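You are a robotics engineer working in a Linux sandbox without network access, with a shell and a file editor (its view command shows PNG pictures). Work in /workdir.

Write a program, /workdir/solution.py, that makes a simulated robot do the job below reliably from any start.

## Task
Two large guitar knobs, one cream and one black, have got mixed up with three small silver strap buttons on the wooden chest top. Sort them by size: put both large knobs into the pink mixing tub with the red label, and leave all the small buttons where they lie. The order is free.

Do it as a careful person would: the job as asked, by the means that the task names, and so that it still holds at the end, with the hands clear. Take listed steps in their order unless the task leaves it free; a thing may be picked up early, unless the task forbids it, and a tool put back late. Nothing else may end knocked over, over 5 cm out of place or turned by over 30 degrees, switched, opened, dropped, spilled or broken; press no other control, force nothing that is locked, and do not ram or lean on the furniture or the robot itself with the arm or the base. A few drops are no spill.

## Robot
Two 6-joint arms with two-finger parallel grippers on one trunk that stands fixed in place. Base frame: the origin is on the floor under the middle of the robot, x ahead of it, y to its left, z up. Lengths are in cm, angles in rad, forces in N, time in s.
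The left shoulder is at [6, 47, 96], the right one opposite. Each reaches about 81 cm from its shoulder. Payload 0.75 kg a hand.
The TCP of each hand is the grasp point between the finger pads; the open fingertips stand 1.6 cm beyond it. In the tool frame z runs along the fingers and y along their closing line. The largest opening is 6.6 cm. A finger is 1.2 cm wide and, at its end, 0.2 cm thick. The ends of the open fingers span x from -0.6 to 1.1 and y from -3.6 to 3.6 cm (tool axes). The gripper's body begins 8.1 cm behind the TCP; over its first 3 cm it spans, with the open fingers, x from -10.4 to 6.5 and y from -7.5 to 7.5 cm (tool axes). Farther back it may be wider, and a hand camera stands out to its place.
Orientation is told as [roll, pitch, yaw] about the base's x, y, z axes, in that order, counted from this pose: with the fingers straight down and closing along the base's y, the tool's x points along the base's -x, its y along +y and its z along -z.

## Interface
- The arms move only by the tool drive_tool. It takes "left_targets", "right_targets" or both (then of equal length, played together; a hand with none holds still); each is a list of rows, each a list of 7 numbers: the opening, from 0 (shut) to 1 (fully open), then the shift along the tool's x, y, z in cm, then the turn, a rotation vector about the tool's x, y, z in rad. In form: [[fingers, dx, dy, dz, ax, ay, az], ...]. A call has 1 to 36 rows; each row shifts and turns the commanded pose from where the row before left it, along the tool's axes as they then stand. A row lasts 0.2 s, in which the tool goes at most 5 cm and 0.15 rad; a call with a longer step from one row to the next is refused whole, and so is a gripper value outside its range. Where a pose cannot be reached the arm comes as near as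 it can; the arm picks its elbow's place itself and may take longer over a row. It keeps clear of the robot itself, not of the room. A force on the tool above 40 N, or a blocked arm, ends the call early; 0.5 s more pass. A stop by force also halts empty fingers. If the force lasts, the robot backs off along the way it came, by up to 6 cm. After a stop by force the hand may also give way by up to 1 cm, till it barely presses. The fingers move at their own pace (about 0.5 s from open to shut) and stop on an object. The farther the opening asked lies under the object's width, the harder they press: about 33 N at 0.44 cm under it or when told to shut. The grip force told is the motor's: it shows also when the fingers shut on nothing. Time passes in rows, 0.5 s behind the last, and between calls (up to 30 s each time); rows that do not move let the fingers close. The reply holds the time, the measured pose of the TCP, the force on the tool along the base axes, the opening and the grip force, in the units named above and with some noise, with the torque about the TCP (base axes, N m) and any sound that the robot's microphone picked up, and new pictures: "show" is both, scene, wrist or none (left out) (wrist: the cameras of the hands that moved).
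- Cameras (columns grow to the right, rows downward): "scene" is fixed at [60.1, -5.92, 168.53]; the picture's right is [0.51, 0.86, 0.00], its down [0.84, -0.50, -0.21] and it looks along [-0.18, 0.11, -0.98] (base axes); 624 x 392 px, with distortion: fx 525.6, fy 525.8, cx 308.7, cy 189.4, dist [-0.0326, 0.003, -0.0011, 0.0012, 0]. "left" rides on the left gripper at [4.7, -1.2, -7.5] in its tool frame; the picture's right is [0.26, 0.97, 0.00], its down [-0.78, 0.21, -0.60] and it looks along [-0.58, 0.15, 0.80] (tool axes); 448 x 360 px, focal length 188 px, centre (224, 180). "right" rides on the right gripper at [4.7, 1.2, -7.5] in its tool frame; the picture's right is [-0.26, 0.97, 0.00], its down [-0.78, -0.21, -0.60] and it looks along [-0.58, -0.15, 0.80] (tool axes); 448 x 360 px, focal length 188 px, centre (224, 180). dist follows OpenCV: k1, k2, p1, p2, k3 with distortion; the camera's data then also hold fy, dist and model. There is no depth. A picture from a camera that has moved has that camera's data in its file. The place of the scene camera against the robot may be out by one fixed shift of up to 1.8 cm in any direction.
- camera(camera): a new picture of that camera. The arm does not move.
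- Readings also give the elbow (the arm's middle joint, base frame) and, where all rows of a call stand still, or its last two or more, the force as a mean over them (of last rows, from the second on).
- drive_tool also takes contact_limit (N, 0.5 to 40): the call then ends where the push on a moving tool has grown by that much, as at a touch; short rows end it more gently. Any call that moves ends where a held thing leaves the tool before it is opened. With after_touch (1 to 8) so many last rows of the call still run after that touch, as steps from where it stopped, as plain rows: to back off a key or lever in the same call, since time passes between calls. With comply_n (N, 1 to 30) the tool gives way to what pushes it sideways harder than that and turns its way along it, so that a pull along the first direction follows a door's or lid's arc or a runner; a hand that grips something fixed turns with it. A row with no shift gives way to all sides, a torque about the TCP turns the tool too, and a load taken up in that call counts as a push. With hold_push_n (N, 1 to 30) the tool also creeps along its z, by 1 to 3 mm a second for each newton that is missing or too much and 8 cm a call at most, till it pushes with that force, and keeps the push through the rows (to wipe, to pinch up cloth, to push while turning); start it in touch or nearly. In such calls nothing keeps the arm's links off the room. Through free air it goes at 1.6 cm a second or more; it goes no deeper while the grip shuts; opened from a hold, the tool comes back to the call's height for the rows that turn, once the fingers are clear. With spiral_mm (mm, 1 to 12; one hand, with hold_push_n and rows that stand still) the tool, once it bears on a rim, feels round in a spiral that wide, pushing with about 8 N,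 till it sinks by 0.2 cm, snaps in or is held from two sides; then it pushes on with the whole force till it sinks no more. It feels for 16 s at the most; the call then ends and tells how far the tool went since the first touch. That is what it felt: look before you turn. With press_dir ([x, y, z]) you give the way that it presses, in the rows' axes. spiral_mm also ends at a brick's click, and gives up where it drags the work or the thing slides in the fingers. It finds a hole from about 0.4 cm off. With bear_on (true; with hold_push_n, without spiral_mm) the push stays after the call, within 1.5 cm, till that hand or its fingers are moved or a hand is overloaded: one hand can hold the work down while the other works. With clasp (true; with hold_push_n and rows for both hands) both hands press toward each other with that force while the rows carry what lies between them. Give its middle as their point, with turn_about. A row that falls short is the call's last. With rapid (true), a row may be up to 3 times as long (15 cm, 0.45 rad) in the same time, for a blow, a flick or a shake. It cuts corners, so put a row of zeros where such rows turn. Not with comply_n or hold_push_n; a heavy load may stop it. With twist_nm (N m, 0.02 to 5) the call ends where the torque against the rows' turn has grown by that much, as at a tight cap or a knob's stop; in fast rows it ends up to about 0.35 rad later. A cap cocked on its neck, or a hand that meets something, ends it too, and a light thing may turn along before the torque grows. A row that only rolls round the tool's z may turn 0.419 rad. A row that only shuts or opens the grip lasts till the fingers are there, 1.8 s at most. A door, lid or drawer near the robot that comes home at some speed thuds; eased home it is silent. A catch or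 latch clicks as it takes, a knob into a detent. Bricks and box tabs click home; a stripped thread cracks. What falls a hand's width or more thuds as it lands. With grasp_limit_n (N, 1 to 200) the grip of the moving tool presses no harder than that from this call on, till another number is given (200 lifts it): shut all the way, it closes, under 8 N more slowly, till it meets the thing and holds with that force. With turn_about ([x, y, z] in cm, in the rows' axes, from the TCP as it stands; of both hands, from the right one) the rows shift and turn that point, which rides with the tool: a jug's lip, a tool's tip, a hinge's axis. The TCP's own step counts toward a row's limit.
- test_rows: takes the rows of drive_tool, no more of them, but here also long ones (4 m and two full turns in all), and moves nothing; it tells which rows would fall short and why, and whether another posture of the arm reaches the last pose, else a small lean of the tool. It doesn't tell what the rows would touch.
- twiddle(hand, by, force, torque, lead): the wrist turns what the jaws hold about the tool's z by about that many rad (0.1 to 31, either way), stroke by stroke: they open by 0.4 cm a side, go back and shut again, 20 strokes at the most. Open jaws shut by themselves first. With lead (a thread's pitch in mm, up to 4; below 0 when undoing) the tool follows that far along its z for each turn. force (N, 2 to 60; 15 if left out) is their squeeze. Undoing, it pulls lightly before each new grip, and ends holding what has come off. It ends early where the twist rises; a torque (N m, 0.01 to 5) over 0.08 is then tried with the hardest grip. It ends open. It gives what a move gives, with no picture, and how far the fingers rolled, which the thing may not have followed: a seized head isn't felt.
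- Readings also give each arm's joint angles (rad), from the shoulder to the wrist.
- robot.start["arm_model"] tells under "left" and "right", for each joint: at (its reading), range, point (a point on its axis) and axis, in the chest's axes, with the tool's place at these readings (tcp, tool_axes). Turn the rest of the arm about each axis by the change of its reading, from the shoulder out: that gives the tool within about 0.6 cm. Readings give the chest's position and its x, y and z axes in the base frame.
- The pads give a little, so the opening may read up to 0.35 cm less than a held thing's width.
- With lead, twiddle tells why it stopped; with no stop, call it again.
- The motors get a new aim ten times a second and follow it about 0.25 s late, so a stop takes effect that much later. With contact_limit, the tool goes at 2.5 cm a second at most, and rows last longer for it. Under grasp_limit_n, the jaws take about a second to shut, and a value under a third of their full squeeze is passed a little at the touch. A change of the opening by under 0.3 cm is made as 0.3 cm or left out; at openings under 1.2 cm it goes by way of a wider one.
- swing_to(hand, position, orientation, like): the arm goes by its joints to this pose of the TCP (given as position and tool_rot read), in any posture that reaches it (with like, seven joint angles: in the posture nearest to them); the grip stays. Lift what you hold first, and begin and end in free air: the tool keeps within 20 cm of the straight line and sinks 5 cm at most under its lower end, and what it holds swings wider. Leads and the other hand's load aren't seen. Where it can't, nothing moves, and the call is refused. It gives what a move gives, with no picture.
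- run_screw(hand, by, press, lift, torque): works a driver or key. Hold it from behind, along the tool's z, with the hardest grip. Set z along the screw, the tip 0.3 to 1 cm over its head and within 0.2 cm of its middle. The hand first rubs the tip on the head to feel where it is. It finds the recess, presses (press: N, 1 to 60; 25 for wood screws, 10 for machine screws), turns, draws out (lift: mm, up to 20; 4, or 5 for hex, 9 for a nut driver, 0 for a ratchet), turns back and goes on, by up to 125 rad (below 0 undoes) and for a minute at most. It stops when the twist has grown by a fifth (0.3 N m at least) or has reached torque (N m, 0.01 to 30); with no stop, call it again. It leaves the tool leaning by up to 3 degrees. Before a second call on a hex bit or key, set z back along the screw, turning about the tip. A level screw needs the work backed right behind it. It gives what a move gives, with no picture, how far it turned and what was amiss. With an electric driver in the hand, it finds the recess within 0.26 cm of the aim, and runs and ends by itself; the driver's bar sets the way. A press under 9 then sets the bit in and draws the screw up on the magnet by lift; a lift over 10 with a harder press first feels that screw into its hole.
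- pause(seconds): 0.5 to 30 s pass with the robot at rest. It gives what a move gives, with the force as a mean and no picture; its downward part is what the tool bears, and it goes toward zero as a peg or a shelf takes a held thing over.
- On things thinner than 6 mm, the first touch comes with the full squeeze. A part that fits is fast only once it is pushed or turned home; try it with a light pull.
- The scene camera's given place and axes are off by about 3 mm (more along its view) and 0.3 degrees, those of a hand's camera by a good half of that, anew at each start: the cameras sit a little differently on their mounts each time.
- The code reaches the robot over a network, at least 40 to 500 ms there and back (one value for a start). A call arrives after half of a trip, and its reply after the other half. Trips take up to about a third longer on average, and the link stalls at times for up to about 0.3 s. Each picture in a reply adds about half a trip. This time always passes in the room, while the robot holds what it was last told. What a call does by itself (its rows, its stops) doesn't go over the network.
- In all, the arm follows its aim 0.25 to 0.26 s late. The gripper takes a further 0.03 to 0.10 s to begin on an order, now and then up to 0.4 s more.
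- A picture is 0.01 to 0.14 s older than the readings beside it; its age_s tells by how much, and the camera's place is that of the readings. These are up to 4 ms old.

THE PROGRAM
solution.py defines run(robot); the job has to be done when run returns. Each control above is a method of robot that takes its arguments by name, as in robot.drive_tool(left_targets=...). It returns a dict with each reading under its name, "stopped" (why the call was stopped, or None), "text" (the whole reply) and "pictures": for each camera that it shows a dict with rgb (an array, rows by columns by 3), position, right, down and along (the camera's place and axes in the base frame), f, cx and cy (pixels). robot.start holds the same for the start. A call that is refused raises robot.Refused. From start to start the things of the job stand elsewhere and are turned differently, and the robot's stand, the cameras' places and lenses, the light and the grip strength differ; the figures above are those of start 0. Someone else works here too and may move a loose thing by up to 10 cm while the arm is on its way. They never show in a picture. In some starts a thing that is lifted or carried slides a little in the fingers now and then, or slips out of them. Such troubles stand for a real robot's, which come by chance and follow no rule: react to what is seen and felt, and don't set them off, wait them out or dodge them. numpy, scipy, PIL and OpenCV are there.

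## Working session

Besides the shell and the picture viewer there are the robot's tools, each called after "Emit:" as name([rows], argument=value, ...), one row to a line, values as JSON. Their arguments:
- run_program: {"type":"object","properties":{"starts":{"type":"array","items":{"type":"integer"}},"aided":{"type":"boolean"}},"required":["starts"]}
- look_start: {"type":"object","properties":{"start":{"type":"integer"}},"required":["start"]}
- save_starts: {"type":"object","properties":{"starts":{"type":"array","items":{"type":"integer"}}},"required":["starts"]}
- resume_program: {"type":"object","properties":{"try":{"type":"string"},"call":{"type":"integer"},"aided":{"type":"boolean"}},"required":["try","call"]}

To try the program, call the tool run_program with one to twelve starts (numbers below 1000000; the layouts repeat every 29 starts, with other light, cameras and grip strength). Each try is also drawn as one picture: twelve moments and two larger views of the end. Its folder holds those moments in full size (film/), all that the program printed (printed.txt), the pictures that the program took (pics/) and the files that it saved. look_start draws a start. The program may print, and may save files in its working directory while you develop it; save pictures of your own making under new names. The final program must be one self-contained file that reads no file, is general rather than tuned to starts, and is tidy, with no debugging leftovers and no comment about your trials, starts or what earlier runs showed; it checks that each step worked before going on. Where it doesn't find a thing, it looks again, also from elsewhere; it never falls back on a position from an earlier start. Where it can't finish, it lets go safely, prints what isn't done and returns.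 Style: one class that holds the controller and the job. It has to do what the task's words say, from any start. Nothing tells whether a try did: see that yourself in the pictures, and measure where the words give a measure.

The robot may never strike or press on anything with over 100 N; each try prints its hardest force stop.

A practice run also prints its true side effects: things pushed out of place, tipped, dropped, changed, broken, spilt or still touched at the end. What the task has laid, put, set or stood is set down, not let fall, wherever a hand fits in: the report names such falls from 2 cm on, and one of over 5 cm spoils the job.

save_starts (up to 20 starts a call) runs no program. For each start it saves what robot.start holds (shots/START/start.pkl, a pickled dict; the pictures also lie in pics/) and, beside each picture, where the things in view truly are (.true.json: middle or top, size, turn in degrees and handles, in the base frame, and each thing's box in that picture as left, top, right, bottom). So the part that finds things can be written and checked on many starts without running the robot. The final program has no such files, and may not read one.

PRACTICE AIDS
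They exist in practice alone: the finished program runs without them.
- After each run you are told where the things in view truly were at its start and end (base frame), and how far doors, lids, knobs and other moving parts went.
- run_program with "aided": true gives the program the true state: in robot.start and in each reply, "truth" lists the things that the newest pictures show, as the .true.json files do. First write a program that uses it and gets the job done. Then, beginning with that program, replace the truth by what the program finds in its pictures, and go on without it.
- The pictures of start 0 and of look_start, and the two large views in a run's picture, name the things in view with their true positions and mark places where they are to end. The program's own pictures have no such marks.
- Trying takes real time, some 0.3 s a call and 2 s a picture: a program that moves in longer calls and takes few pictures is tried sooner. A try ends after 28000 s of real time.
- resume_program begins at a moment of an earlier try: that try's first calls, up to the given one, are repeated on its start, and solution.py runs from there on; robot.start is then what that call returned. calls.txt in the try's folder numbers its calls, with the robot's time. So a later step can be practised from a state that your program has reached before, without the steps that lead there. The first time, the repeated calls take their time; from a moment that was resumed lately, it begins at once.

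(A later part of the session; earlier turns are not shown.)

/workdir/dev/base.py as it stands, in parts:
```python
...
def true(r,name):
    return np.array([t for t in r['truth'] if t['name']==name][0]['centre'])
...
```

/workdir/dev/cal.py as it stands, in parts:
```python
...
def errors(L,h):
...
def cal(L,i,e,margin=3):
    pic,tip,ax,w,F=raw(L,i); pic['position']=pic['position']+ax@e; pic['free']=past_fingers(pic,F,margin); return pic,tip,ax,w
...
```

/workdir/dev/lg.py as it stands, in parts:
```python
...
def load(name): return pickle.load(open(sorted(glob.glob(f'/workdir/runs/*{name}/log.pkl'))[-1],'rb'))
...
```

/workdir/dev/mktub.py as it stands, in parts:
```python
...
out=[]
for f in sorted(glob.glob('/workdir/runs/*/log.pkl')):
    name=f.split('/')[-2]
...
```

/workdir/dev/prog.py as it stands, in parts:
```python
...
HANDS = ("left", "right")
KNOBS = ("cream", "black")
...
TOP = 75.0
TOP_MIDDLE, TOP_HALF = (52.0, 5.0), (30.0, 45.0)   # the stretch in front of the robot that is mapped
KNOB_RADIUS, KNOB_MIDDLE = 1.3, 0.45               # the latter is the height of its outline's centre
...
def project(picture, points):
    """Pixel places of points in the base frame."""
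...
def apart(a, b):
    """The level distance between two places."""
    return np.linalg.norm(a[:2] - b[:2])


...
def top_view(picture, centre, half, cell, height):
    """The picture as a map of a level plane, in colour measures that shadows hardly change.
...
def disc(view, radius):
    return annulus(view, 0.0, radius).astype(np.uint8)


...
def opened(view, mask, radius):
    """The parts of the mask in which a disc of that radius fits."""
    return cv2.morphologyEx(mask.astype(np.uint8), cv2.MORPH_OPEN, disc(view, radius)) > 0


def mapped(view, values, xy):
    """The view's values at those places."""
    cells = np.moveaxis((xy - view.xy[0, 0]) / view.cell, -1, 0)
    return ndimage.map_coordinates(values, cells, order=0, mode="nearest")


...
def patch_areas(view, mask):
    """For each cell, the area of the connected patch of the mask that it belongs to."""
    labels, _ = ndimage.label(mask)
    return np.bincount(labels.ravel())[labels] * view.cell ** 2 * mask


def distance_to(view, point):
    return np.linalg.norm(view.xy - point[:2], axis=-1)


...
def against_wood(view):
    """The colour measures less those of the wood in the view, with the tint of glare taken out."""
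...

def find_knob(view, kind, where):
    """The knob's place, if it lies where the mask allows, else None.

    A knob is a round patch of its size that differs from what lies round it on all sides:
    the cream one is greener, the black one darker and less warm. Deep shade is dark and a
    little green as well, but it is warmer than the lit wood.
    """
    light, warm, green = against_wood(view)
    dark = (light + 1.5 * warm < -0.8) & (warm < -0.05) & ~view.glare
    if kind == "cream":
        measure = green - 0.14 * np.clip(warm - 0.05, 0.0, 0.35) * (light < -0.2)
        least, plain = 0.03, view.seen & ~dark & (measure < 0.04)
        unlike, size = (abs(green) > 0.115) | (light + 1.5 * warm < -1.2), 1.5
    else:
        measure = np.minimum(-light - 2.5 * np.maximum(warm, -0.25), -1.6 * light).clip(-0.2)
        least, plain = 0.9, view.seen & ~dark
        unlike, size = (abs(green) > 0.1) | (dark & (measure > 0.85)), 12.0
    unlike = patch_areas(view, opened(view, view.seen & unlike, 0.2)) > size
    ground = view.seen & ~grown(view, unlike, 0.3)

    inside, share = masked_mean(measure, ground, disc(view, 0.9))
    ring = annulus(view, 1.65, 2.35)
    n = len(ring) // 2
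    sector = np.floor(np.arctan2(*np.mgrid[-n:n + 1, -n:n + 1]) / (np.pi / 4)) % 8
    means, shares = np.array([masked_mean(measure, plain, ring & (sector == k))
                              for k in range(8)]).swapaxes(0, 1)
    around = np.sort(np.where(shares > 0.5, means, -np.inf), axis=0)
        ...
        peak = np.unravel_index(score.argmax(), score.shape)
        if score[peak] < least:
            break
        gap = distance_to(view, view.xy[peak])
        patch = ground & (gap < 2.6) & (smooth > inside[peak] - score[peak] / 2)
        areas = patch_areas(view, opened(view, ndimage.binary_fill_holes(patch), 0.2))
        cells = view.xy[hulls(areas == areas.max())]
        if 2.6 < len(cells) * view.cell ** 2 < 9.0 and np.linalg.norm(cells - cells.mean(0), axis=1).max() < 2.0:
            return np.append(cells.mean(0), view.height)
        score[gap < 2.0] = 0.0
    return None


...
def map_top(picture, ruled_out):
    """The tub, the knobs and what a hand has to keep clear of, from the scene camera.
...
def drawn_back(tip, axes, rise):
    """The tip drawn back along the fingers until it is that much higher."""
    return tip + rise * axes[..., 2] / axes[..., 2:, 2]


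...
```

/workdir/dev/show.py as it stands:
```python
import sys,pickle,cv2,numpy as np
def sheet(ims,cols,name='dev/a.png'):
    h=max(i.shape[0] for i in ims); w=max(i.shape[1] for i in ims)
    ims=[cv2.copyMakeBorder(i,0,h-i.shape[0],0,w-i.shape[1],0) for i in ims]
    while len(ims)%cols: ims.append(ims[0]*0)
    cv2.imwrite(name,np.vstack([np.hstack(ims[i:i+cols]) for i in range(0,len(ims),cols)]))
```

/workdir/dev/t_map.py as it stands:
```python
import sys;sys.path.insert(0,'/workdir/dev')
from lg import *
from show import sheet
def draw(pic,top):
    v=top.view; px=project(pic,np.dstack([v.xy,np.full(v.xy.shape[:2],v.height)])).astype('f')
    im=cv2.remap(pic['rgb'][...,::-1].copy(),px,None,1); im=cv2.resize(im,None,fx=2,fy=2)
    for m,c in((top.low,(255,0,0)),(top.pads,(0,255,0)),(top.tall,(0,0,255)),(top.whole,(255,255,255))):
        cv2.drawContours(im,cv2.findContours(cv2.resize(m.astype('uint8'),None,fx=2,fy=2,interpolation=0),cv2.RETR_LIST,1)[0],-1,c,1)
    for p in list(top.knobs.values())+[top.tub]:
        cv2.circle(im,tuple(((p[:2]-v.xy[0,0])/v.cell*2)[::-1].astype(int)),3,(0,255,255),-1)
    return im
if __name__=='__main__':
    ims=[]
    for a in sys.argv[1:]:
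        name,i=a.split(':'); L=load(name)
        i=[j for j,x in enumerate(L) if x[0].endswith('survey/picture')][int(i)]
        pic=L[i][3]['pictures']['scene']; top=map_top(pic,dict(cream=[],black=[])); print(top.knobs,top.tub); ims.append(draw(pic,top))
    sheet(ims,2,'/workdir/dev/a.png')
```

```bash
cd /workdir; cat dev/t_all.py; cat dev/t_scene.py; cat dev/base.py; ls shots/0 shots/0/pics; cat shots/0/pics/*scene.true.json | head -60; df -h . | tail -1
```

```text
import sys;sys.path.insert(0,'/workdir/dev')
from t_map import *
ims=[]
for n in range(40):
    st=pickle.load(open(f'/workdir/shots/{n}/start.pkl','rb')); pic=st['pictures']['scene']
    top=map_top(pic,dict(cream=[],black=[])); o=f'{n} tall {top.tall.sum()*.04:.0f}'
    if top.tub is None: print(n,'no tub'); continue
    dr={h:plan_drop(obstacles(top),h,0.) for h in HANDS}
    o+=' drop '+' '.join(f'{h[0]}{p.cost:.1f}/{p.inside[2]:.1f}' for h,p in dr.items() if p)
    for k,pl in top.knobs.items():
        ps={h:plan_landing(obstacles(top,k),h,pl,0.) for h in HANDS}
        o+=f' {k} '+' '.join(f'{h[0]}{p.cost:.1f}' for h,p in ps.items() if p)
    print(o); ims.append(cv2.resize(draw(pic,top)[250:,100:800],None,fx=.45,fy=.45,interpolation=cv2.INTER_AREA))
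sheet(ims,6,'/workdir/dev/a.png')
import sys,json,pickle,time,glob,os;sys.path.insert(0,'dev')
from show import *
exec(open(sys.argv[1]).read())
out=[];S=[]
ids=sorted(int(os.path.basename(p)) for p in glob.glob('shots/*'))
showids=[int(a) for a in sys.argv[2:]]
for i in ids:
    d=pickle.load(open(f'shots/{i}/start.pkl','rb')); pic=d['pictures']['scene']
    T={t['name']:np.array(t['centre']) for t in json.load(open(f'shots/{i}/pics/000_scene.true.json'))['things']}
    DEBUG.clear()
    t0=time.time(); m=map_top(pic,dict(cream=[],black=[])); dt=time.time()-t0
    s=f'{i} {dt:.2f} '
    e=0
    if len(DEBUG)==2: S.append([*DEBUG[0][1:],*DEBUG[1][1:]])
    for k in KNOBS:
        if k in m.knobs:
            e=(m.knobs[k]-T[k+' volume knob'])[:2]; s+=f' {k} {e.round(1)}'
        else: s+=f' {k} NONE'
    s+=' tub NONE' if m.tub is None else f" tub {((m.tub-T['stained mixing tub'])[:2]-e).round(2)}"
    for k in KNOBS:
        if k in m.knobs:
            f=find_knob(m.view,k,hulls(m.bare)&~m.tall&(distance_to(m.view,m.tub)>8)&(distance_to(m.view,m.knobs[k])>3))
            if f is not None: s+=f' FALSE {k} {f.round(1)} {np.round(DEBUG[-1][1:],3)}'
            if np.linalg.norm((m.knobs[k]-T[k+' volume knob'])[:2])>2.5: s+=' WRONG'
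    if any(w in s for w in ('FALSE','WRONG','NONE')): print(s)
    if i in showids:
        im=cv2.cvtColor(np.clip(np.exp(m.view.light),0,255).astype('uint8'),8)
        for mask,c in ((m.bare,(0,255,0)),(m.low,(0,255,255)),(m.pads,(255,0,0)),(m.tall,(0,0,255))): im[mask]=im[mask]*.6+np.array(c)*.4
        cv2.putText(im,str(i),(5,20),0,.6,(255,255,255),2)
        out.append(im)
if out: sheet(out,4)
print(len(S),np.percentile(S,[0,50,100],axis=0).round(3))
import numpy as np, pickle, cv2
from scipy.spatial.transform import Rotation as Rot
DOWN=np.diag([-1.,1.,-1.])
def rot_of(rpy): return Rot.from_euler('xyz',rpy).as_matrix()@DOWN
def rpy_of(R): return Rot.from_matrix(R@DOWN.T).as_euler('xyz')
SH={'left':np.array([6,47.,96]),'right':np.array([6,-47.,96])}
def lean_rot(hand,p,lean,roll=0.):
    h=np.arctan2(p[1]-SH[hand][1],p[0]-SH[hand][0])
    return Rot.from_euler('z',h).as_matrix()@Rot.from_euler('y',-lean).as_matrix()@Rot.from_euler('z',roll).as_matrix()@DOWN
class X:
    def __init__(s,robot):
        s.r=robot; s.last=robot.start; s.log=[]
        s.cmd={h:s.pose(h) for h in SH}; s.grip={h:1. for h in SH}
        s.keep('start',robot.start)
    def keep(s,tag,r):
        s.last=r; s.log.append((tag,dict(r),{h:(c[0].copy(),c[1].copy()) for h,c in s.cmd.items()}))
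    def save(s): pickle.dump(s.log,open('log.pkl','wb'))
    def pose(s,h): return np.array(s.last[h+'_position']),rot_of(s.last[h+'_tool_rot'])
    def go(s,h,p=None,R=None,grip=None,step=3.,turn=.12,hold=0,tag='',**k):
        p0,R0=s.pose(h); p=p0 if p is None else np.array(p,float); R=R0 if R is None else R
        if grip is not None: s.grip[h]=grip
        rv=Rot.from_matrix(R0.T@R).as_rotvec()
        n=max(1,int(np.ceil(max(np.linalg.norm(p-p0)/step,np.linalg.norm(rv)/turn))))
        rows=[];Rc=R0
        for i in range(n):
            rows.append([s.grip[h],*(Rc.T@(p-p0)/n),*(rv/n)]); Rc=Rc@Rot.from_rotvec(rv/n).as_matrix()
        rows+=[[s.grip[h],0,0,0,0,0,0]]*hold
        rows=[[float(v) for v in r] for r in rows]
        s.cmd[h]=(p,R)
        for i in range(0,len(rows),36):
            r=s.r.drive_tool(**{h+'_targets':rows[i:i+36]},**k)
            s.keep(tag,r)
        pm,Rm=s.pose(h)
        print(tag,h,'t',r['t'],'cmd',p.round(2),'err',(pm-p).round(2),'rerr',np.degrees(Rot.from_matrix(Rm@R.T).as_rotvec()).round(1),'F',r[h+'_wrist_force'],'w',r[h+'_gripper_width'],r[h+'_gripper_force'],'q',r[h+'_joint angles'],r['stopped'],[l for l in r['text'].split('\n') if not l.startswith(('left_','right_','chest','t:')) and 'joints allow' not in l])
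        return r
    def cam(s,c,tag=''):
        r=s.r.camera(camera=c); s.log.append((tag,dict(r),dict(s.cmd))); return r

def true(r,name):
    return np.array([t for t in r['truth'] if t['name']==name][0]['centre'])
def need_lean(h,p,D=58.):
    for l in np.arange(0,1.2,.01):
        R=lean_rot(h,p,l)
        if np.linalg.norm(p-20*R[:,2]-SH[h])<=D: return l
shots/0:
pics
start.pkl

shots/0/pics:
000_left.json
000_left.png
000_left.true.json
000_right.json
000_right.png
000_right.true.json
000_scene.json
000_scene.png
000_scene.true.json
{"time_s": 0.0, "things": [{"name": "cream volume knob", "centre": [46.2, -0.1, 75.7], "size": [2.6, 2.6, 1.5], "yaw": 93.0, "tilt": 0, "foot_top_z": [75.0, 76.5], "box": [293, 206, 308, 219]}, {"name": "stained mixing tub", "centre": [57.0, -5.0, 80.8], "size": [10.0, 9.8, 11.5], "yaw": -10.0, "tilt": 0, "foot_top_z": [75.0, 86.5], "box": [275, 243, 341, 310]}, {"name": "black volume knob", "centre": [56.6, 16.5, 75.7], "size": [2.6, 2.6, 1.5], "yaw": -70.0, "tilt": 0, "foot_top_z": [75.0, 76.5], "box": [404, 208, 418, 223]}, {"name": "chrome strap button", "centre": [40.7, 17.7, 75.6], "size": [1.4, 1.4, 1.3], "yaw": -30.0, "tilt": 0, "foot_top_z": [75.0, 76.3], "box": [365, 133, 374, 142]}, {"name": "chrome strap button", "centre": [64.0, 5.9, 75.6], "size": [1.4, 1.4, 1.3], "yaw": 164.0, "tilt": 0, "foot_top_z": [75.0, 76.3], "box": [379, 277, 388, 286]}, {"name": "chrome strap button", "centre": [41.8, -0.3, 75.6], "size": [1.4, 1.4, 1.3], "yaw": 158.0, "tilt": 0, "foot_top_z": [75.0, 76.3], "box": [283, 187, 292, 196]}, {"name": "tack cloth", "centre": [47.0, 37.1, 75.2], "corners": [[59.7, 29.1, 75.3], [55.3, 49.6, 75.1], [34.5, 45.4, 75.1], [38.8, 24.2, 75.1]], "top_z": 76.7, "own_corners": [[34.5, 45.4, 75.1], [38.8, 24.2, 75.1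], [59.7, 29.1, 75.3], [55.3, 49.6, 75.1]], "lies_open": 0.95, "box": [393, 56, 556, 195]}, {"name": "yellow sanding sponge", "centre": [42.0, -15.0, 76.3], "corners": [[47.3, -14.5, 76.4], [39.8, -10.1, 76.4], [36.7, -15.5, 76.1], [44.2, -19.9, 76.1]], "top_z": 77.5, "box": [194, 207, 235, 260]}, {"name": "red wiping rag", "centre": [75.0, 28.5, 116.3], "corners": [[76.1, 18.6, 123.2], [75.8, 38.1, 111.5], [73.5, 38.5, 108.2], [74.1, 18.8, 125.3]], "top_z": 126.1, "own_corners": [[73.6, 38.5, 106.4], [74.0, 19.3, 106.6], [75.9, 19.4, 106.8], [75.5, 38.2, 107.1]], "lies_open": 0.08, "box": [565, 232, 640, 306]}, {"name": "shop radio volume knob", "centre": [70.1, 9.8, 80.6], "handles": [[69.9, 9.8, 80.6]], "moves": "turns", "axis": [1.0, 0.0, 0.0], "pivot": [70.9, 9.8, 80.6], "now": 0.0, "shut_open": [0.0, 270.0], "box": [419, 293, 437, 309]}, {"name": "top template chest drawer", "centre": [49.4, 12.0, 64.7], "handles": [[28.2, 12.0, 66.2]], "moves": "slides", "axis": [-1.0, 0.0, 0.0], "now": 0.0, "shut_open": [0.0, 39.3], "box": [287, 103, 329, 127]}, {"name": "shop radio tuning knob", "centre": [70.1, 5.1, 80.6], "handles": [[69.9, 5.1, 80.6]], "moves": "turns", "axis": [1.0, 0.0, 0.0], "pivot": [70.9, 5.1, 80.6], "now": 0.0, "shut_open": [0.0, 270.0], "box": [394, 308, 413, 324]}]}/dev/vda        252G  4.3G   77G   6% /
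```

Emit:
save_starts(starts=[60,61,62,63,64,65,66,67,68,69,70,71,72,73,74,75,76,77,78,79])

```text
shots/60: start.pkl, pics/000_scene.true.json, pics/000_right.true.json, pics/000_left.true.json
shots/61: start.pkl, pics/000_scene.true.json, pics/000_right.true.json, pics/000_left.true.json
shots/62: start.pkl, pics/000_scene.true.json, pics/000_right.true.json, pics/000_left.true.json
shots/63: start.pkl, pics/000_scene.true.json, pics/000_right.true.json, pics/000_left.true.json
shots/64: start.pkl, pics/000_scene.true.json, pics/000_right.true.json, pics/000_left.true.json
shots/65: start.pkl, pics/000_scene.true.json, pics/000_right.true.json, pics/000_left.true.json
shots/66: start.pkl, pics/000_scene.true.json, pics/000_right.true.json, pics/000_left.true.json
shots/67: start.pkl, pics/000_scene.true.json, pics/000_right.true.json, pics/000_left.true.json
shots/68: start.pkl, pics/000_scene.true.json, pics/000_right.true.json, pics/000_left.true.json
shots/69: start.pkl, pics/000_scene.true.json, pics/000_right.true.json, pics/000_left.true.json
shots/70: start.pkl, pics/000_scene.true.json, pics/000_right.true.json, pics/000_left.true.json
shots/71: start.pkl, pics/000_scene.true.json, pics/000_right.true.json, pics/000_left.true.json
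shots/72: start.pkl, pics/000_scene.true.json, pics/000_right.true.json, pics/000_left.true.json
shots/73: start.pkl, pics/000_scene.true.json, pics/000_right.true.json, pics/000_left.true.json
shots/74: start.pkl, pics/000_scene.true.json, pics/000_right.true.json, pics/000_left.true.json
shots/75: start.pkl, pics/000_scene.true.json, pics/000_right.true.json, pics/000_left.true.json
shots/76: start.pkl, pics/000_scene.true.json, pics/000_right.true.json, pics/000_left.true.json
shots/77: start.pkl, pics/000_scene.true.json, pics/000_right.true.json, pics/000_left.true.json
shots/78: start.pkl, pics/000_scene.true.json, pics/000_right.true.json, pics/000_left.true.json
shots/79: start.pkl, pics/000_scene.true.json, pics/000_right.true.json, pics/000_left.true.json
```

Emit:
save_starts(starts=[80,81,82,83,84,85,86,87,88,89,90,91,92,93,94,95,96,97,98,99])

```text
shots/80: start.pkl, pics/000_scene.true.json, pics/000_right.true.json, pics/000_left.true.json
shots/81: start.pkl, pics/000_scene.true.json, pics/000_right.true.json, pics/000_left.true.json
shots/82: start.pkl, pics/000_scene.true.json, pics/000_right.true.json, pics/000_left.true.json
shots/83: start.pkl, pics/000_scene.true.json, pics/000_right.true.json, pics/000_left.true.json
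shots/84: start.pkl, pics/000_scene.true.json, pics/000_right.true.json, pics/000_left.true.json
shots/85: start.pkl, pics/000_scene.true.json, pics/000_right.true.json, pics/000_left.true.json
shots/86: start.pkl, pics/000_scene.true.json, pics/000_right.true.json, pics/000_left.true.json
shots/87: start.pkl, pics/000_scene.true.json, pics/000_right.true.json, pics/000_left.true.json
shots/88: start.pkl, pics/000_scene.true.json, pics/000_right.true.json, pics/000_left.true.json
shots/89: start.pkl, pics/000_scene.true.json, pics/000_right.true.json, pics/000_left.true.json
shots/90: start.pkl, pics/000_scene.true.json, pics/000_right.true.json, pics/000_left.true.json
shots/91: start.pkl, pics/000_scene.true.json, pics/000_right.true.json, pics/000_left.true.json
shots/92: start.pkl, pics/000_scene.true.json, pics/000_right.true.json, pics/000_left.true.json
shots/93: start.pkl, pics/000_scene.true.json, pics/000_right.true.json, pics/000_left.true.json
shots/94: start.pkl, pics/000_scene.true.json, pics/000_right.true.json, pics/000_left.true.json
shots/95: start.pkl, pics/000_scene.true.json, pics/000_right.true.json, pics/000_left.true.json
shots/96: start.pkl, pics/000_scene.true.json, pics/000_right.true.json, pics/000_left.true.json
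shots/97: start.pkl, pics/000_scene.true.json, pics/000_right.true.json, pics/000_left.true.json
shots/98: start.pkl, pics/000_scene.true.json, pics/000_right.true.json, pics/000_left.true.json
shots/99: start.pkl, pics/000_scene.true.json, pics/000_right.true.json, pics/000_left.true.json
```

Emit:
save_starts(starts=[100,101,102,103,104,105,106,107,108,109,110,111,112,113,114,115,123,116,119,125])

```text
shots/100: start.pkl, pics/000_scene.true.json, pics/000_right.true.json, pics/000_left.true.json
shots/101: start.pkl, pics/000_scene.true.json, pics/000_right.true.json, pics/000_left.true.json
shots/102: start.pkl, pics/000_scene.true.json, pics/000_right.true.json, pics/000_left.true.json
shots/103: start.pkl, pics/000_scene.true.json, pics/000_right.true.json, pics/000_left.true.json
shots/104: start.pkl, pics/000_scene.true.json, pics/000_right.true.json, pics/000_left.true.json
shots/105: start.pkl, pics/000_scene.true.json, pics/000_right.true.json, pics/000_left.true.json
shots/106: start.pkl, pics/000_scene.true.json, pics/000_right.true.json, pics/000_left.true.json
shots/107: start.pkl, pics/000_scene.true.json, pics/000_right.true.json, pics/000_left.true.json
shots/108: start.pkl, pics/000_scene.true.json, pics/000_right.true.json, pics/000_left.true.json
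shots/109: start.pkl, pics/000_scene.true.json, pics/000_right.true.json, pics/000_left.true.json
shots/110: start.pkl, pics/000_scene.true.json, pics/000_right.true.json, pics/000_left.true.json
shots/111: start.pkl, pics/000_scene.true.json, pics/000_right.true.json, pics/000_left.true.json
shots/112: start.pkl, pics/000_scene.true.json, pics/000_right.true.json, pics/000_left.true.json
shots/113: start.pkl, pics/000_scene.true.json, pics/000_right.true.json, pics/000_left.true.json
shots/114: start.pkl, pics/000_scene.true.json, pics/000_right.true.json, pics/000_left.true.json
shots/115: start.pkl, pics/000_scene.true.json, pics/000_right.true.json, pics/000_left.true.json
shots/123: start.pkl, pics/000_scene.true.json, pics/000_right.true.json, pics/000_left.true.json
shots/116: start.pkl, pics/000_scene.true.json, pics/000_right.true.json, pics/000_left.true.json
shots/119: start.pkl, pics/000_scene.true.json, pics/000_right.true.json, pics/000_left.true.json
shots/125: start.pkl, pics/000_scene.true.json, pics/000_right.true.json, pics/000_left.true.json
```

```bash
cd /workdir; cp dev/prog.py dev/prog_v3.py; cat > dev/t_sc.py <<'E'
import sys,json,pickle,time,glob,os;sys.path.insert(0,'/workdir/dev')
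src=open(sys.argv[1]).read()
src=src.replace("            return np.append(cells.mean(0), view.height)","            DEBUG.append((kind,score[peak],len(cells)*view.cell**2)); return np.append(cells.mean(0), view.height)")
DEBUG=[]
exec(src)
ids=sorted(int(os.path.basename(p)) for p in glob.glob('/workdir/shots/*'))
if len(sys.argv)>2: ids=[int(a) for a in sys.argv[2:]]
S={k:[] for k in KNOBS}; C=[]
for i in ids:
    pic=pickle.load(open(f'/workdir/shots/{i}/start.pkl','rb'))['pictures']['scene']
    T={t['name']:np.array(t['centre']) for t in json.load(open(f'/workdir/shots/{i}/pics/000_scene.true.json'))['things']}
    DEBUG.clear()
    m=map_top(pic,dict(cream=[],black=[])); s=f'{i}'
    for k,sc,ar in DEBUG: S[k].append((sc,ar,i))
    l,w,g=against_wood(m.view)
    if 'tack cloth' in T: C.append((np.median(g[distance_to(m.view,T['tack cloth'])<6]),i))
    for k in KNOBS:
        t=T.get(k+' volume knob')
        if k not in m.knobs: s+=f' {k} NONE {t}'
        elif t is None or apart(m.knobs[k],t)>2.5: s+=f' {k} WRONG {m.knobs[k].round(1)} {t}'
    if m.tub is None: s+=' tub NONE'
    DEBUG.clear()
    m2=map_top(pic,{k:[m.knobs[k]] if k in m.knobs else [] for k in KNOBS})
    for (k,p),d in zip(m2.knobs.items(),DEBUG): s+=f' FALSE {k} {p.round(1)} {d[1]:.3f}'
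    if len(s)>4: print(s)
for k in KNOBS: print(k,np.array(sorted(S[k]))[:5].round(3).tolist(),np.percentile(np.array(S[k])[:,:2],[0,50,100],axis=0).round(3).tolist())
print(np.array(sorted(C))[[0,1,2,3,4,len(C)//2,-1]].round(3).tolist())
E
time python3 dev/t_sc.py dev/prog.py
```

```text
17 FALSE cream [48.5 45.2 75.4] 0.031
26 FALSE cream [33.5 24.6 75.4] 0.034
28 FALSE cream [31.2 41.3 75.4] 0.030
31 FALSE black [66.3 -1.5 75.4] 0.952
37 FALSE cream [27.6  1.2 75.4] 0.037
43 FALSE black [ 27.4 -24.1  75.4] 1.085
45 FALSE cream [34.7 24.7 75.4] 0.032
46 FALSE cream [49.1 43.2 75.4] 0.040
50 FALSE cream [35.8 25.4 75.4] 0.036
51 FALSE cream [30.4 39.8 75.4] 0.035
59 FALSE cream [27.1 -7.3 75.4] 0.033
60 FALSE cream [34.  19.7 75.4] 0.032
72 FALSE cream [34.  25.  75.4] 0.032
73 FALSE black [31.2 -9.1 75.4] 1.149
76 FALSE cream [39.2 23.4 75.4] 0.031
83 black WRONG [ 29.9 -11.9  75.4] [49.2  8.7 75.7] FALSE cream [34.4 19.4 75.4] 0.033 FALSE black [48.9  8.4 75.4] 1.540
84 FALSE cream [33.9 26.  75.4] 0.037
86 FALSE cream [49.5 43.8 75.4] 0.031
87 FALSE cream [35.6 45.8 75.4] 0.030
88 FALSE cream [49.5 33.2 75.4] 0.033
92 FALSE cream [34.7 21.1 75.4] 0.039
93 FALSE cream [49.7 37.9 75.4] 0.035 FALSE black [ 66.7 -39.5  75.4] 1.110
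97 FALSE cream [48.4 40.  75.4] 0.031
104 FALSE black [ 38.8 -12.8  75.4] 1.231
106 FALSE cream [34.6 27.1 75.4] 0.043
111 FALSE cream [34.7 25.4 75.4] 0.035
114 FALSE cream [31.4  6.9 75.4] 0.034
115 FALSE cream [50.1 44.2 75.4] 0.034
116 FALSE cream [38.7 25.7 75.4] 0.033
123 FALSE cream [34.3 21.3 75.4] 0.031
cream [[0.037, 5.0, 111.0], [0.04, 4.92, 7.0], [0.041, 4.24, 47.0], [0.041, 4.64, 123.0], [0.044, 5.24, 86.0]] [[0.037, 4.24], [0.053, 5.12], [0.066, 5.64]]
black [[1.349, 3.96, 93.0], [1.36, 4.12, 80.0], [1.363, 4.72, 97.0], [1.385, 4.36, 24.0], [1.415, 4.76, 99.0]] [[1.349, 3.52], [1.546, 4.44], [1.753, 8.32]]
[[0.004, 96.0], [0.005, 52.0], [0.008, 53.0], [0.009, 82.0], [0.009, 86.0], [0.135, 15.0], [0.146, 90.0]]
real	1m43.331s
user	1m41.515s
sys	0m0.989s
```

```bash
cd /workdir; cat > dev/t_fv.py <<'E'
import sys;sys.path.insert(0,'/workdir/dev')
from lg import *
from show import sheet
C=[(17,48.5,45.2),(26,33.5,24.6),(28,31.2,41.3),(31,66.3,-1.5),(37,27.6,1.2),(43,27.4,-24.1),(46,49.1,43.2),(51,30.4,39.8),(59,27.1,-7.3),(73,31.2,-9.1),(83,29.9,-11.9),(88,49.5,33.2),(93,66.7,-39.5),(104,38.8,-12.8),(106,34.6,27.1),(114,31.4,6.9),(116,38.7,25.7),(97,48.4,40)]
ims=[]
def col(a,lo,hi): return cv2.applyColorMap(np.clip((a-lo)/(hi-lo)*255,0,255).astype('uint8'),cv2.COLORMAP_JET)
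for i,x,y in C:
    pic=pickle.load(open(f'/workdir/shots/{i}/start.pkl','rb'))['pictures']['scene']
    V=top_view(pic,TOP_MIDDLE,TOP_HALF,0.2,75.45); l,w,g=against_wood(V)
    v=top_view(pic,(x,y),8,0.08,75.45); px=project(pic,np.dstack([v.xy,np.full(v.xy.shape[:2],v.height)])).astype('f')
    im=cv2.remap(pic['rgb'][...,::-1].copy(),px,None,1)
    cv2.circle(im,(100,100),20,(0,255,0),1); cv2.putText(im,str(i),(5,20),0,.6,(0,255,0),2)
    ims+= [np.hstack([im,col(mapped(V,g,v.xy),-0.05,0.2)])]
sheet(ims,4,'/workdir/dev/a.png')
E
python3 dev/t_fv.py
```

```text
(no output)
```

View /workdir/dev/a.png

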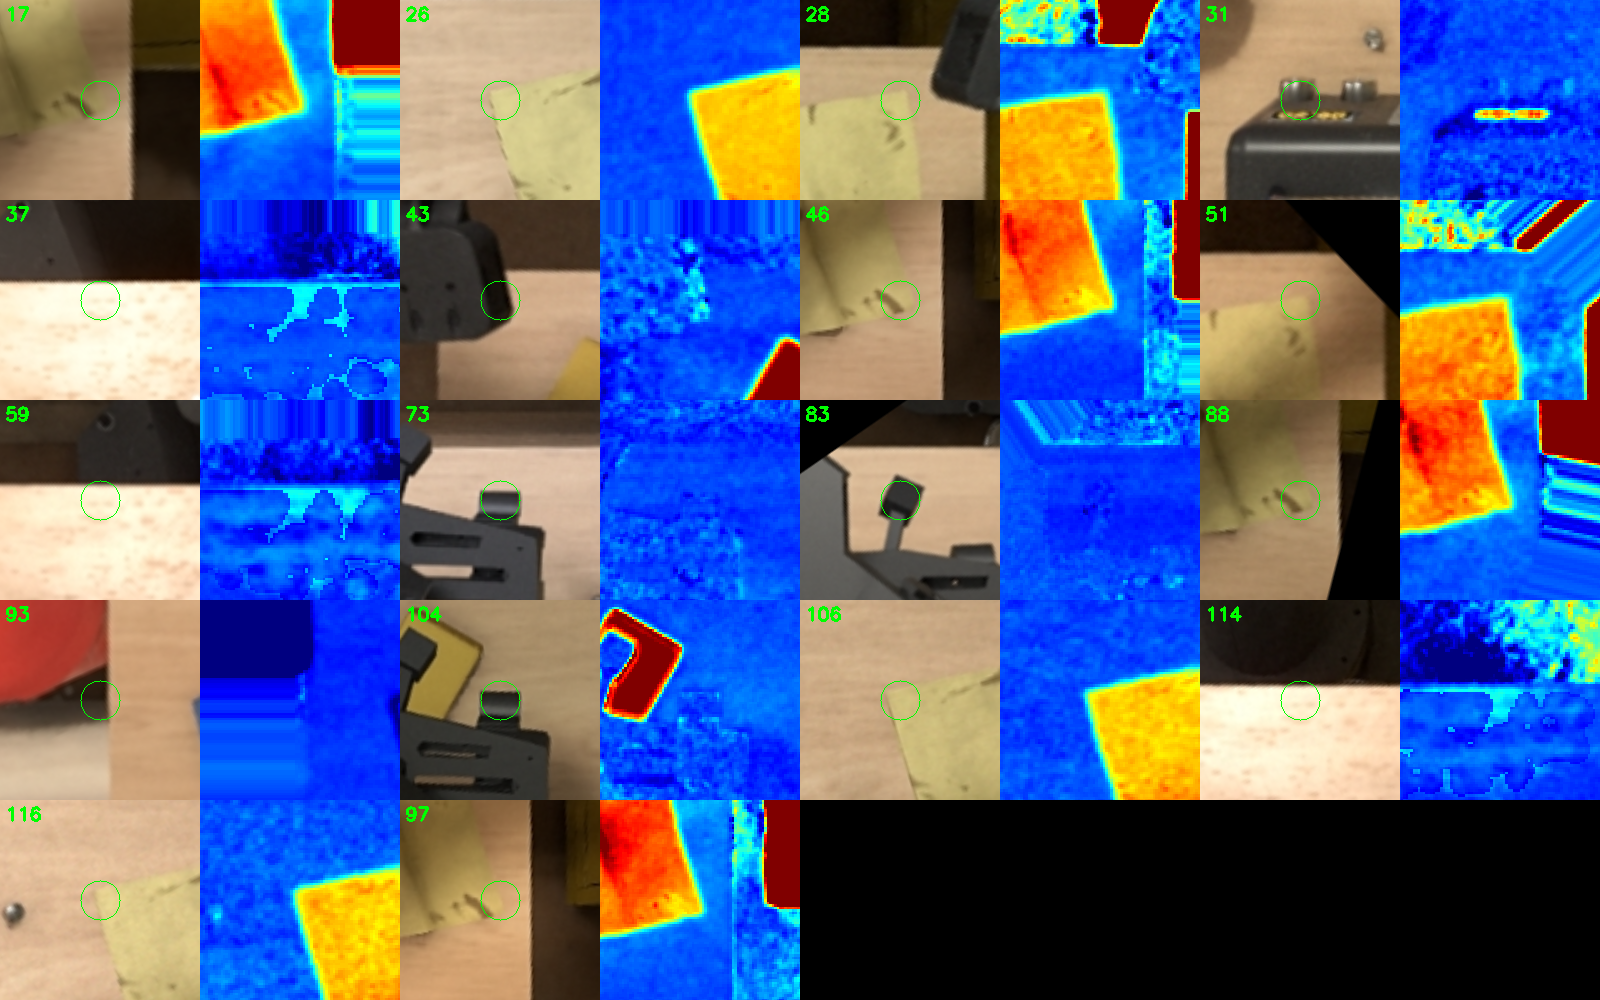

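```bash
cd /workdir; cat dev/t_near.py dev/mkdata.py dev/t_paste.py; ls -la data; ls runs | cut -c1-3 | uniq -c
```

```text
import sys;sys.path.insert(0,'/workdir/dev')
from lg import *
from multiprocessing import Pool
def cases(f):
    res=[]
    for o in pickle.load(open(f,'rb')):
        if 'sight_knob' not in o['who']: continue
        p=o['p']; p['free']=past_fingers(p,o['tip'],o['ax'],o['w'])
        for kind in KNOBS:
            if kind not in o['T']: continue
            c,tilt=o['T'][kind]; c=np.append(c[:2],75.45) if c[2]<76.1 and apart(c,o['T'].get('stained',[c*0])[0])>3 else None
            if c is None: continue
            loc=(c-o['tip'])@o['ax']
            if np.hypot(loc[0],loc[1])>4.5: continue
            DEBUG.clear(); fnd,a=find_knob_near(p,kind,c)
            res.append((o['name'],o['i'],kind,o['tip'][2],tilt,None if fnd is None else (fnd-c)[:2],DEBUG[-1][1:] if DEBUG else None))
    return res
if __name__=='__main__':
    fs=sorted(sum([glob.glob(f'/workdir/data/{a}*.pkl') for a in sys.argv[1:] or ['']],[]))
    R=sum(Pool(8).map(cases,fs),[])
    for kind in KNOBS:
        r=[x for x in R if x[2]==kind]; ok=[x for x in r if x[5] is not None]
        print(kind,len(ok),'of',len(r),'area',np.percentile([x[6][0] for x in ok],[0,5,50,95,100]).round(1),'score',np.percentile([x[6][1] for x in ok],[0,5,50]).round(3))
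        print('  miss',[(x[0],x[1],round(float(x[3]-75),1)) for x in r if x[5] is None])
        print('  off',[(x[0],x[1],round(float(x[3]-75),1),x[5].round(1).tolist()) for x in ok if np.linalg.norm(x[5])>0.9+0.06*(x[3]-75)])
import sys;sys.path.insert(0,'/workdir/dev')
from lg import *
import os
# builds / extends a data set of hand pictures with truth
out=[]
for d in sorted(sum([glob.glob(f'/workdir/runs/{a}_*/log.pkl') for a in sys.argv[1:]],[])):
    name=d.split('/')[-2]; L=pickle.load(open(d,'rb'))
    for i,(who,n,k,r) in enumerate(L):
        if n=='camera' and k['camera']!='scene' and 'truth' in r and L[i-1][1]=='pause':
            h=k['camera']; p=dict(r['pictures'][h]); tip,ax=pose(L[i-1][3],h); w=L[i-1][3][h+'_gripper_width']
            T={t['name'].split()[0]:(np.array(t['centre']),t.get('tilt',0)) for t in r['truth'] if t['name'] in('cream volume knob','black volume knob','stained mixing tub')}
            out.append(dict(name=name,i=i,who=who,p=p,tip=tip,ax=ax,w=w,T=T))
    pickle.dump([o for o in out if o['name']==name],open(f'/workdir/data/{name}.pkl','wb'))
print(len(out))
import sys;sys.path.insert(0,'/workdir/dev')
from lg import *
import collections
rng=np.random.default_rng(0); C=collections.defaultdict(lambda:[0,0,0]); NO=dict(cream=[],black=[])
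for n in range(int(sys.argv[1]),40,2):
    pic=pickle.load(open(f'/workdir/shots/{n}/start.pkl','rb'))['pictures']['scene']; top=map_top(pic,NO); v=top.view
    light,warm,green=against_wood(v)
    yellow=patch_areas(v,opened(v,top.whole&v.seen&(green>.085),.6))>14
    d=ndimage.distance_transform_edt(~yellow)*v.cell; din=ndimage.distance_transform_edt(yellow&~top.pads)*v.cell
    for kind,p in top.knobs.items():
        for gap in (1.4,2.0,0):
            m=((abs(d-gap)<.1) if gap else (din>1.5))&(distance_to(v,p)<16)&(distance_to(v,top.tub)>9)&ndimage.binary_erosion(v.seen,iterations=15)
            if not m.any(): continue
            q=np.append(v.xy[m][rng.integers(m.sum())],v.height)
            a,b=project(pic,p),project(pic,q); r=pic['f']*1.38/np.linalg.norm(p-pic['position'])
            im=pic['rgb'].astype('f'); sh=cv2.warpAffine(im,np.array([[1,0,b[0]-a[0]],[0,1,b[1]-a[1]]]),im.shape[1::-1])
            Y,X=np.mgrid[:im.shape[0],:im.shape[1]]; al=np.clip(r+.5-np.hypot(X-b[0],Y-b[1]),0,1)[...,None]
            t2=map_top(dict(pic,rgb=(im*(1-al)+sh*al).astype('uint8')),{**NO,kind:[p]})
            ok=kind in t2.knobs and apart(t2.knobs[kind],q)<.7
            C[kind,gap][0]+=1; C[kind,gap][1]+=ok
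            if ok: C[kind,gap][2]+=any(plan_landing(obstacles(t2,kind),h,q,0.) for h in HANDS)
print(dict(C))
total 413364
drwxr-xr-x 2 agent agent      4096 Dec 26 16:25 .
drwxr-xr-x 8 agent agent      4096 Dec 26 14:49 ..
-rw-r--r-- 1 agent agent  14054542 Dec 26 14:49 007_start0.pkl
-rw-r--r-- 1 agent agent  21809101 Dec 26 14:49 008_start0.pkl
-rw-r--r-- 1 agent agent  15023754 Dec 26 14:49 010_start12.pkl
-rw-r--r-- 1 agent agent  25200931 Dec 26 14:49 010_start16.pkl
-rw-r--r-- 1 agent agent  23262472 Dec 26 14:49 010_start2.pkl
-rw-r--r-- 1 agent agent  25200930 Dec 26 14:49 010_start23.pkl
-rw-r--r-- 1 agent agent  23262453 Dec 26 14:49 010_start5.pkl
-rw-r--r-- 1 agent agent  25200933 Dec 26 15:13 011_start0.pkl
-rw-r--r-- 1 agent agent  24231687 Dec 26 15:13 011_start11.pkl
-rw-r--r-- 1 agent agent  25682722 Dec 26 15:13 011_start12.pkl
-rw-r--r-- 1 agent agent  24231704 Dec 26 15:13 011_start2.pkl
-rw-r--r-- 1 agent agent  24716319 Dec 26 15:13 011_start23.pkl
-rw-r--r-- 1 agent agent         5 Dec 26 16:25 bad0.pk
-rw-r--r-- 1 agent agent         5 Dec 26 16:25 bad1.pk
-rw-r--r-- 1 agent agent      7904 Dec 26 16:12 grips.npy
-rw-r--r-- 1 agent agent 151358162 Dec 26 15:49 tub.pk
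      1 003
      1 004
      1 005
      2 006
      1 007
      1 008
      4 009
      5 010
      5 011
      4 012
      4 013
      8 014
      6 015
     10 016
```

```bash
cd /workdir; python3 - <<'E'
s=open('dev/prog.py').read()
old=s[s.index("    light, warm, green = against_wood(view)\n    dark = (light + 1.5 * warm < -0.8)"):s.index("    unlike = patch_areas(view, opened(view, view.seen & unlike, 0.2)) > size")]
new='''    light, warm, green = against_wood(view)
    dark = (light + 1.5 * warm < -0.8) & (warm < -0.05) & ~view.glare
    if kind == "cream":
        measure = green - 0.14 * np.clip(warm - 0.05, 0.0, 0.35) * (light < -0.2)
        least, plain = 0.03, view.seen & ~dark & (measure < 0.04)
        unlike = (abs(green) > 0.115) | (light + 1.5 * warm < -1.2) | broad_patches(view, measure)
        size = 1.5
    else:
        measure = np.minimum(-light - 2.5 * np.maximum(warm, -0.25), -1.6 * light).clip(-0.2)
        least, plain = 0.9, view.seen & ~dark
        unlike, size = (abs(green) > 0.1) | (dark & (measure > 0.85)), 12.0
'''
s=s.replace(old,new)
s=s.replace('''def find_knob(view, kind, where):''','''def broad_patches(view, green):
    """Green patches that are wider than a knob, such as the cloth, with their corners."""
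    level = cv2.erode(np.where(view.seen, green, 0).astype(np.float32), disc(view, KNOB_RADIUS + 0.5))
    level = ndimage.maximum_filter(level, int(7.0 / view.cell))
    return (level > 0.06) & (green > 0.65 * level)


def find_knob(view, kind, where):''')
open('dev/prog.py','w').write(s)
E
cat > dev/t_reg.py <<'E'
"""old vs new near detector on all logged sight_knob pictures"""
import sys;sys.path.insert(0,'/workdir/dev')
from cal import *
from show import sheet
from multiprocessing import Pool
import os
def mod(f):
    src=open(f).read().replace("            return np.append(cells.mean(0), view.height)","            DEBUG.append((score[peak],len(cells)*view.cell**2,areas.max())); return np.append(cells.mean(0), view.height)")
    d={'DEBUG':[]}; exec(src,d); return d
def cases(f):
    name=f.split('/')[-2]; c=f'/workdir/data/near_{name}.pk'
    if os.path.exists(c): return pickle.load(open(c,'rb'))
    L=pickle.load(open(f,'rb')); M={}
    for h in HANDS:
        E,n=errors(L,h); M[h]=np.median(E,0) if len(E) else np.zeros(3)
    out=[]
    for i,(who,n,k,r) in enumerate(L):
        if n=='camera' and 'sight_knob' in who:
            pic,tip,ax,w=cal(L,i,M[k['camera']])
            pl=drawn_back(tip,ax,min(TOP+2.45-tip[2],0)); pl[2]=75.45
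            out.append((name,i,pic,pl,tip[2]))
    pickle.dump(out,open(c,'wb')); return out
def work(f):
    A,B=mod(sys.argv[1]),mod(sys.argv[2]); R=[]
    for name,i,pic,pl,z in cases(f):
        for kind in sys.argv[3].split(','):
            r=[]
            for m in (A,B):
                m['DEBUG'].clear(); p,a=m['find_knob_near'](pic,kind,pl); r.append((p,m['DEBUG'][-1] if p is not None else None))
            d=(r[0][0] is None)!=(r[1][0] is None) or (r[0][0] is not None and apart(r[0][0],r[1][0])>.12)
            im=None
            if d:
                im=pic['rgb'][...,::-1].copy()
                for (p,_),c,rad in zip(r,((0,0,255),(0,255,0)),(6,10)):
                    if p is not None: cv2.circle(im,project(pic,p).astype(int).tolist(),rad,c,2)
                im=im[30:280,80:380].copy(); cv2.putText(im,f'{name[1:3]}_{name[9:]} {i} {kind}',(5,20),0,.5,(0,255,0),2)
            R.append((name,i,kind,z,r,im))
    return R
if __name__=='__main__':
    fs=sorted(f for f in glob.glob('/workdir/runs/*/log.pkl') if int(f.split('/')[-2][:3])>=12)
    R=sum(Pool(2).map(work,fs),[])
    print(len(R),'old',sum(x[4][0][0] is not None for x in R),'new',sum(x[4][1][0] is not None for x in R))
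    D=[x for x in R if x[5] is not None]; print([(x[0],x[1]) for x in D])
    if D: sheet([x[5] for x in D[:30]],6,'/workdir/dev/a.png')
    pickle.dump([x[:5] for x in R],open('/workdir/data/reg.pk','wb'))
    S=np.array([x[4][1][1] for x in R if x[4][1][0] is not None]); print(np.percentile(np.c_[S,S[:,2]/S[:,1]],[0,1,5,50,95,100],axis=0).round(3))
E
time python3 dev/t_reg.py dev/prog_v3.py dev/prog.py cream; python3 dev/t_sc.py dev/prog.py
```

```text
534 old 224 new 219
[('016_start123', 48), ('016_start123', 52), ('016_start123', 57), ('016_start123', 108), ('016_start123', 118)]
[[0.037 2.77  2.65  0.899]
 [0.039 3.753 3.45  0.932]
 [0.046 4.289 4.13  0.961]
 [0.059 4.75  4.64  0.976]
 [0.066 5.264 5.171 0.984]
 [0.07  5.61  5.48  0.987]]
31 FALSE black [66.3 -1.5 75.4] 0.952
37 FALSE cream [27.6  1.2 75.4] 0.037
43 FALSE black [ 27.4 -24.1  75.4] 1.085
59 FALSE cream [27.1 -7.3 75.4] 0.033
73 FALSE black [31.2 -9.1 75.4] 1.149
83 black WRONG [ 29.9 -11.9  75.4] [49.2  8.7 75.7] FALSE black [48.9  8.4 75.4] 1.540
93 FALSE black [ 66.7 -39.5  75.4] 1.110
104 FALSE black [ 38.8 -12.8  75.4] 1.231
114 FALSE cream [31.4  6.9 75.4] 0.034
cream [[0.037, 5.0, 111.0], [0.04, 4.92, 7.0], [0.041, 4.24, 47.0], [0.041, 4.64, 123.0], [0.044, 5.24, 86.0]] [[0.037, 4.24], [0.053, 5.12], [0.066, 5.64]]
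black [[1.349, 3.96, 93.0], [1.36, 4.12, 80.0], [1.363, 4.72, 97.0], [1.385, 4.36, 24.0], [1.415, 4.76, 99.0]] [[1.349, 3.52], [1.546, 4.44], [1.753, 8.32]]
[[0.004, 96.0], [0.005, 52.0], [0.008, 53.0], [0.009, 82.0], [0.009, 86.0], [0.135, 15.0], [0.146, 90.0]]
real	0m30.356s
user	0m52.573s
sys	0m1.417s
```

View /workdir/dev/a.png

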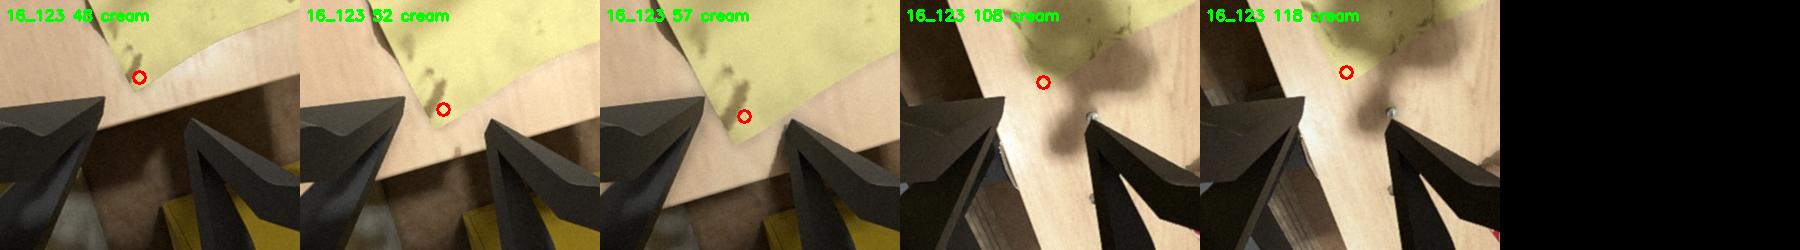

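```bash
cd /workdir; cat > dev/t_miss.py <<'E'
import sys;sys.path.insert(0,'/workdir/dev')
from lg import *
from show import sheet
ims=[]
for f in sorted(sum([glob.glob(f'/workdir/runs/{a}*/log.pkl') for a in sys.argv[1:]],[])):
    L=pickle.load(open(f,'rb')); name=f.split('/')[-2]
    for i,(who,n,k,r) in enumerate(L[:-1]):
        if n=='camera' and 'sight_knob' in who and '/pick' not in L[i+1][0]:
            im=r['pictures'][k['camera']]['rgb'][...,::-1].copy(); cv2.putText(im,f'{name} {i}',(5,20),0,.6,(0,255,0),2)
            a=[j for j in range(i) if L[j][0].endswith('survey/picture')][-1]; b=[j for j in range(i,len(L)) if L[j][0].endswith('survey/picture')][:1]
            ims+=[im]+[L[j][3]['pictures']['scene']['rgb'][32:,88:536,::-1] for j in [a]+(b or [a])]
print(len(ims)//3); sheet(ims[:18],3,'/workdir/dev/a.png')
E
python3 dev/t_miss.py 016_start116 016_start119 016_start125; python3 dev/t_reg.py dev/prog_v3.py dev/prog.py black
```

```text
3
534 old 302 new 302
[]
[[1.062 2.97  2.84  0.943]
 [1.141 3.111 2.991 0.956]
 [1.252 3.94  3.821 0.968]
 [1.561 4.59  4.48  0.977]
 [1.714 5.26  5.14  0.985]
 [2.128 6.86  6.65  0.987]]
```

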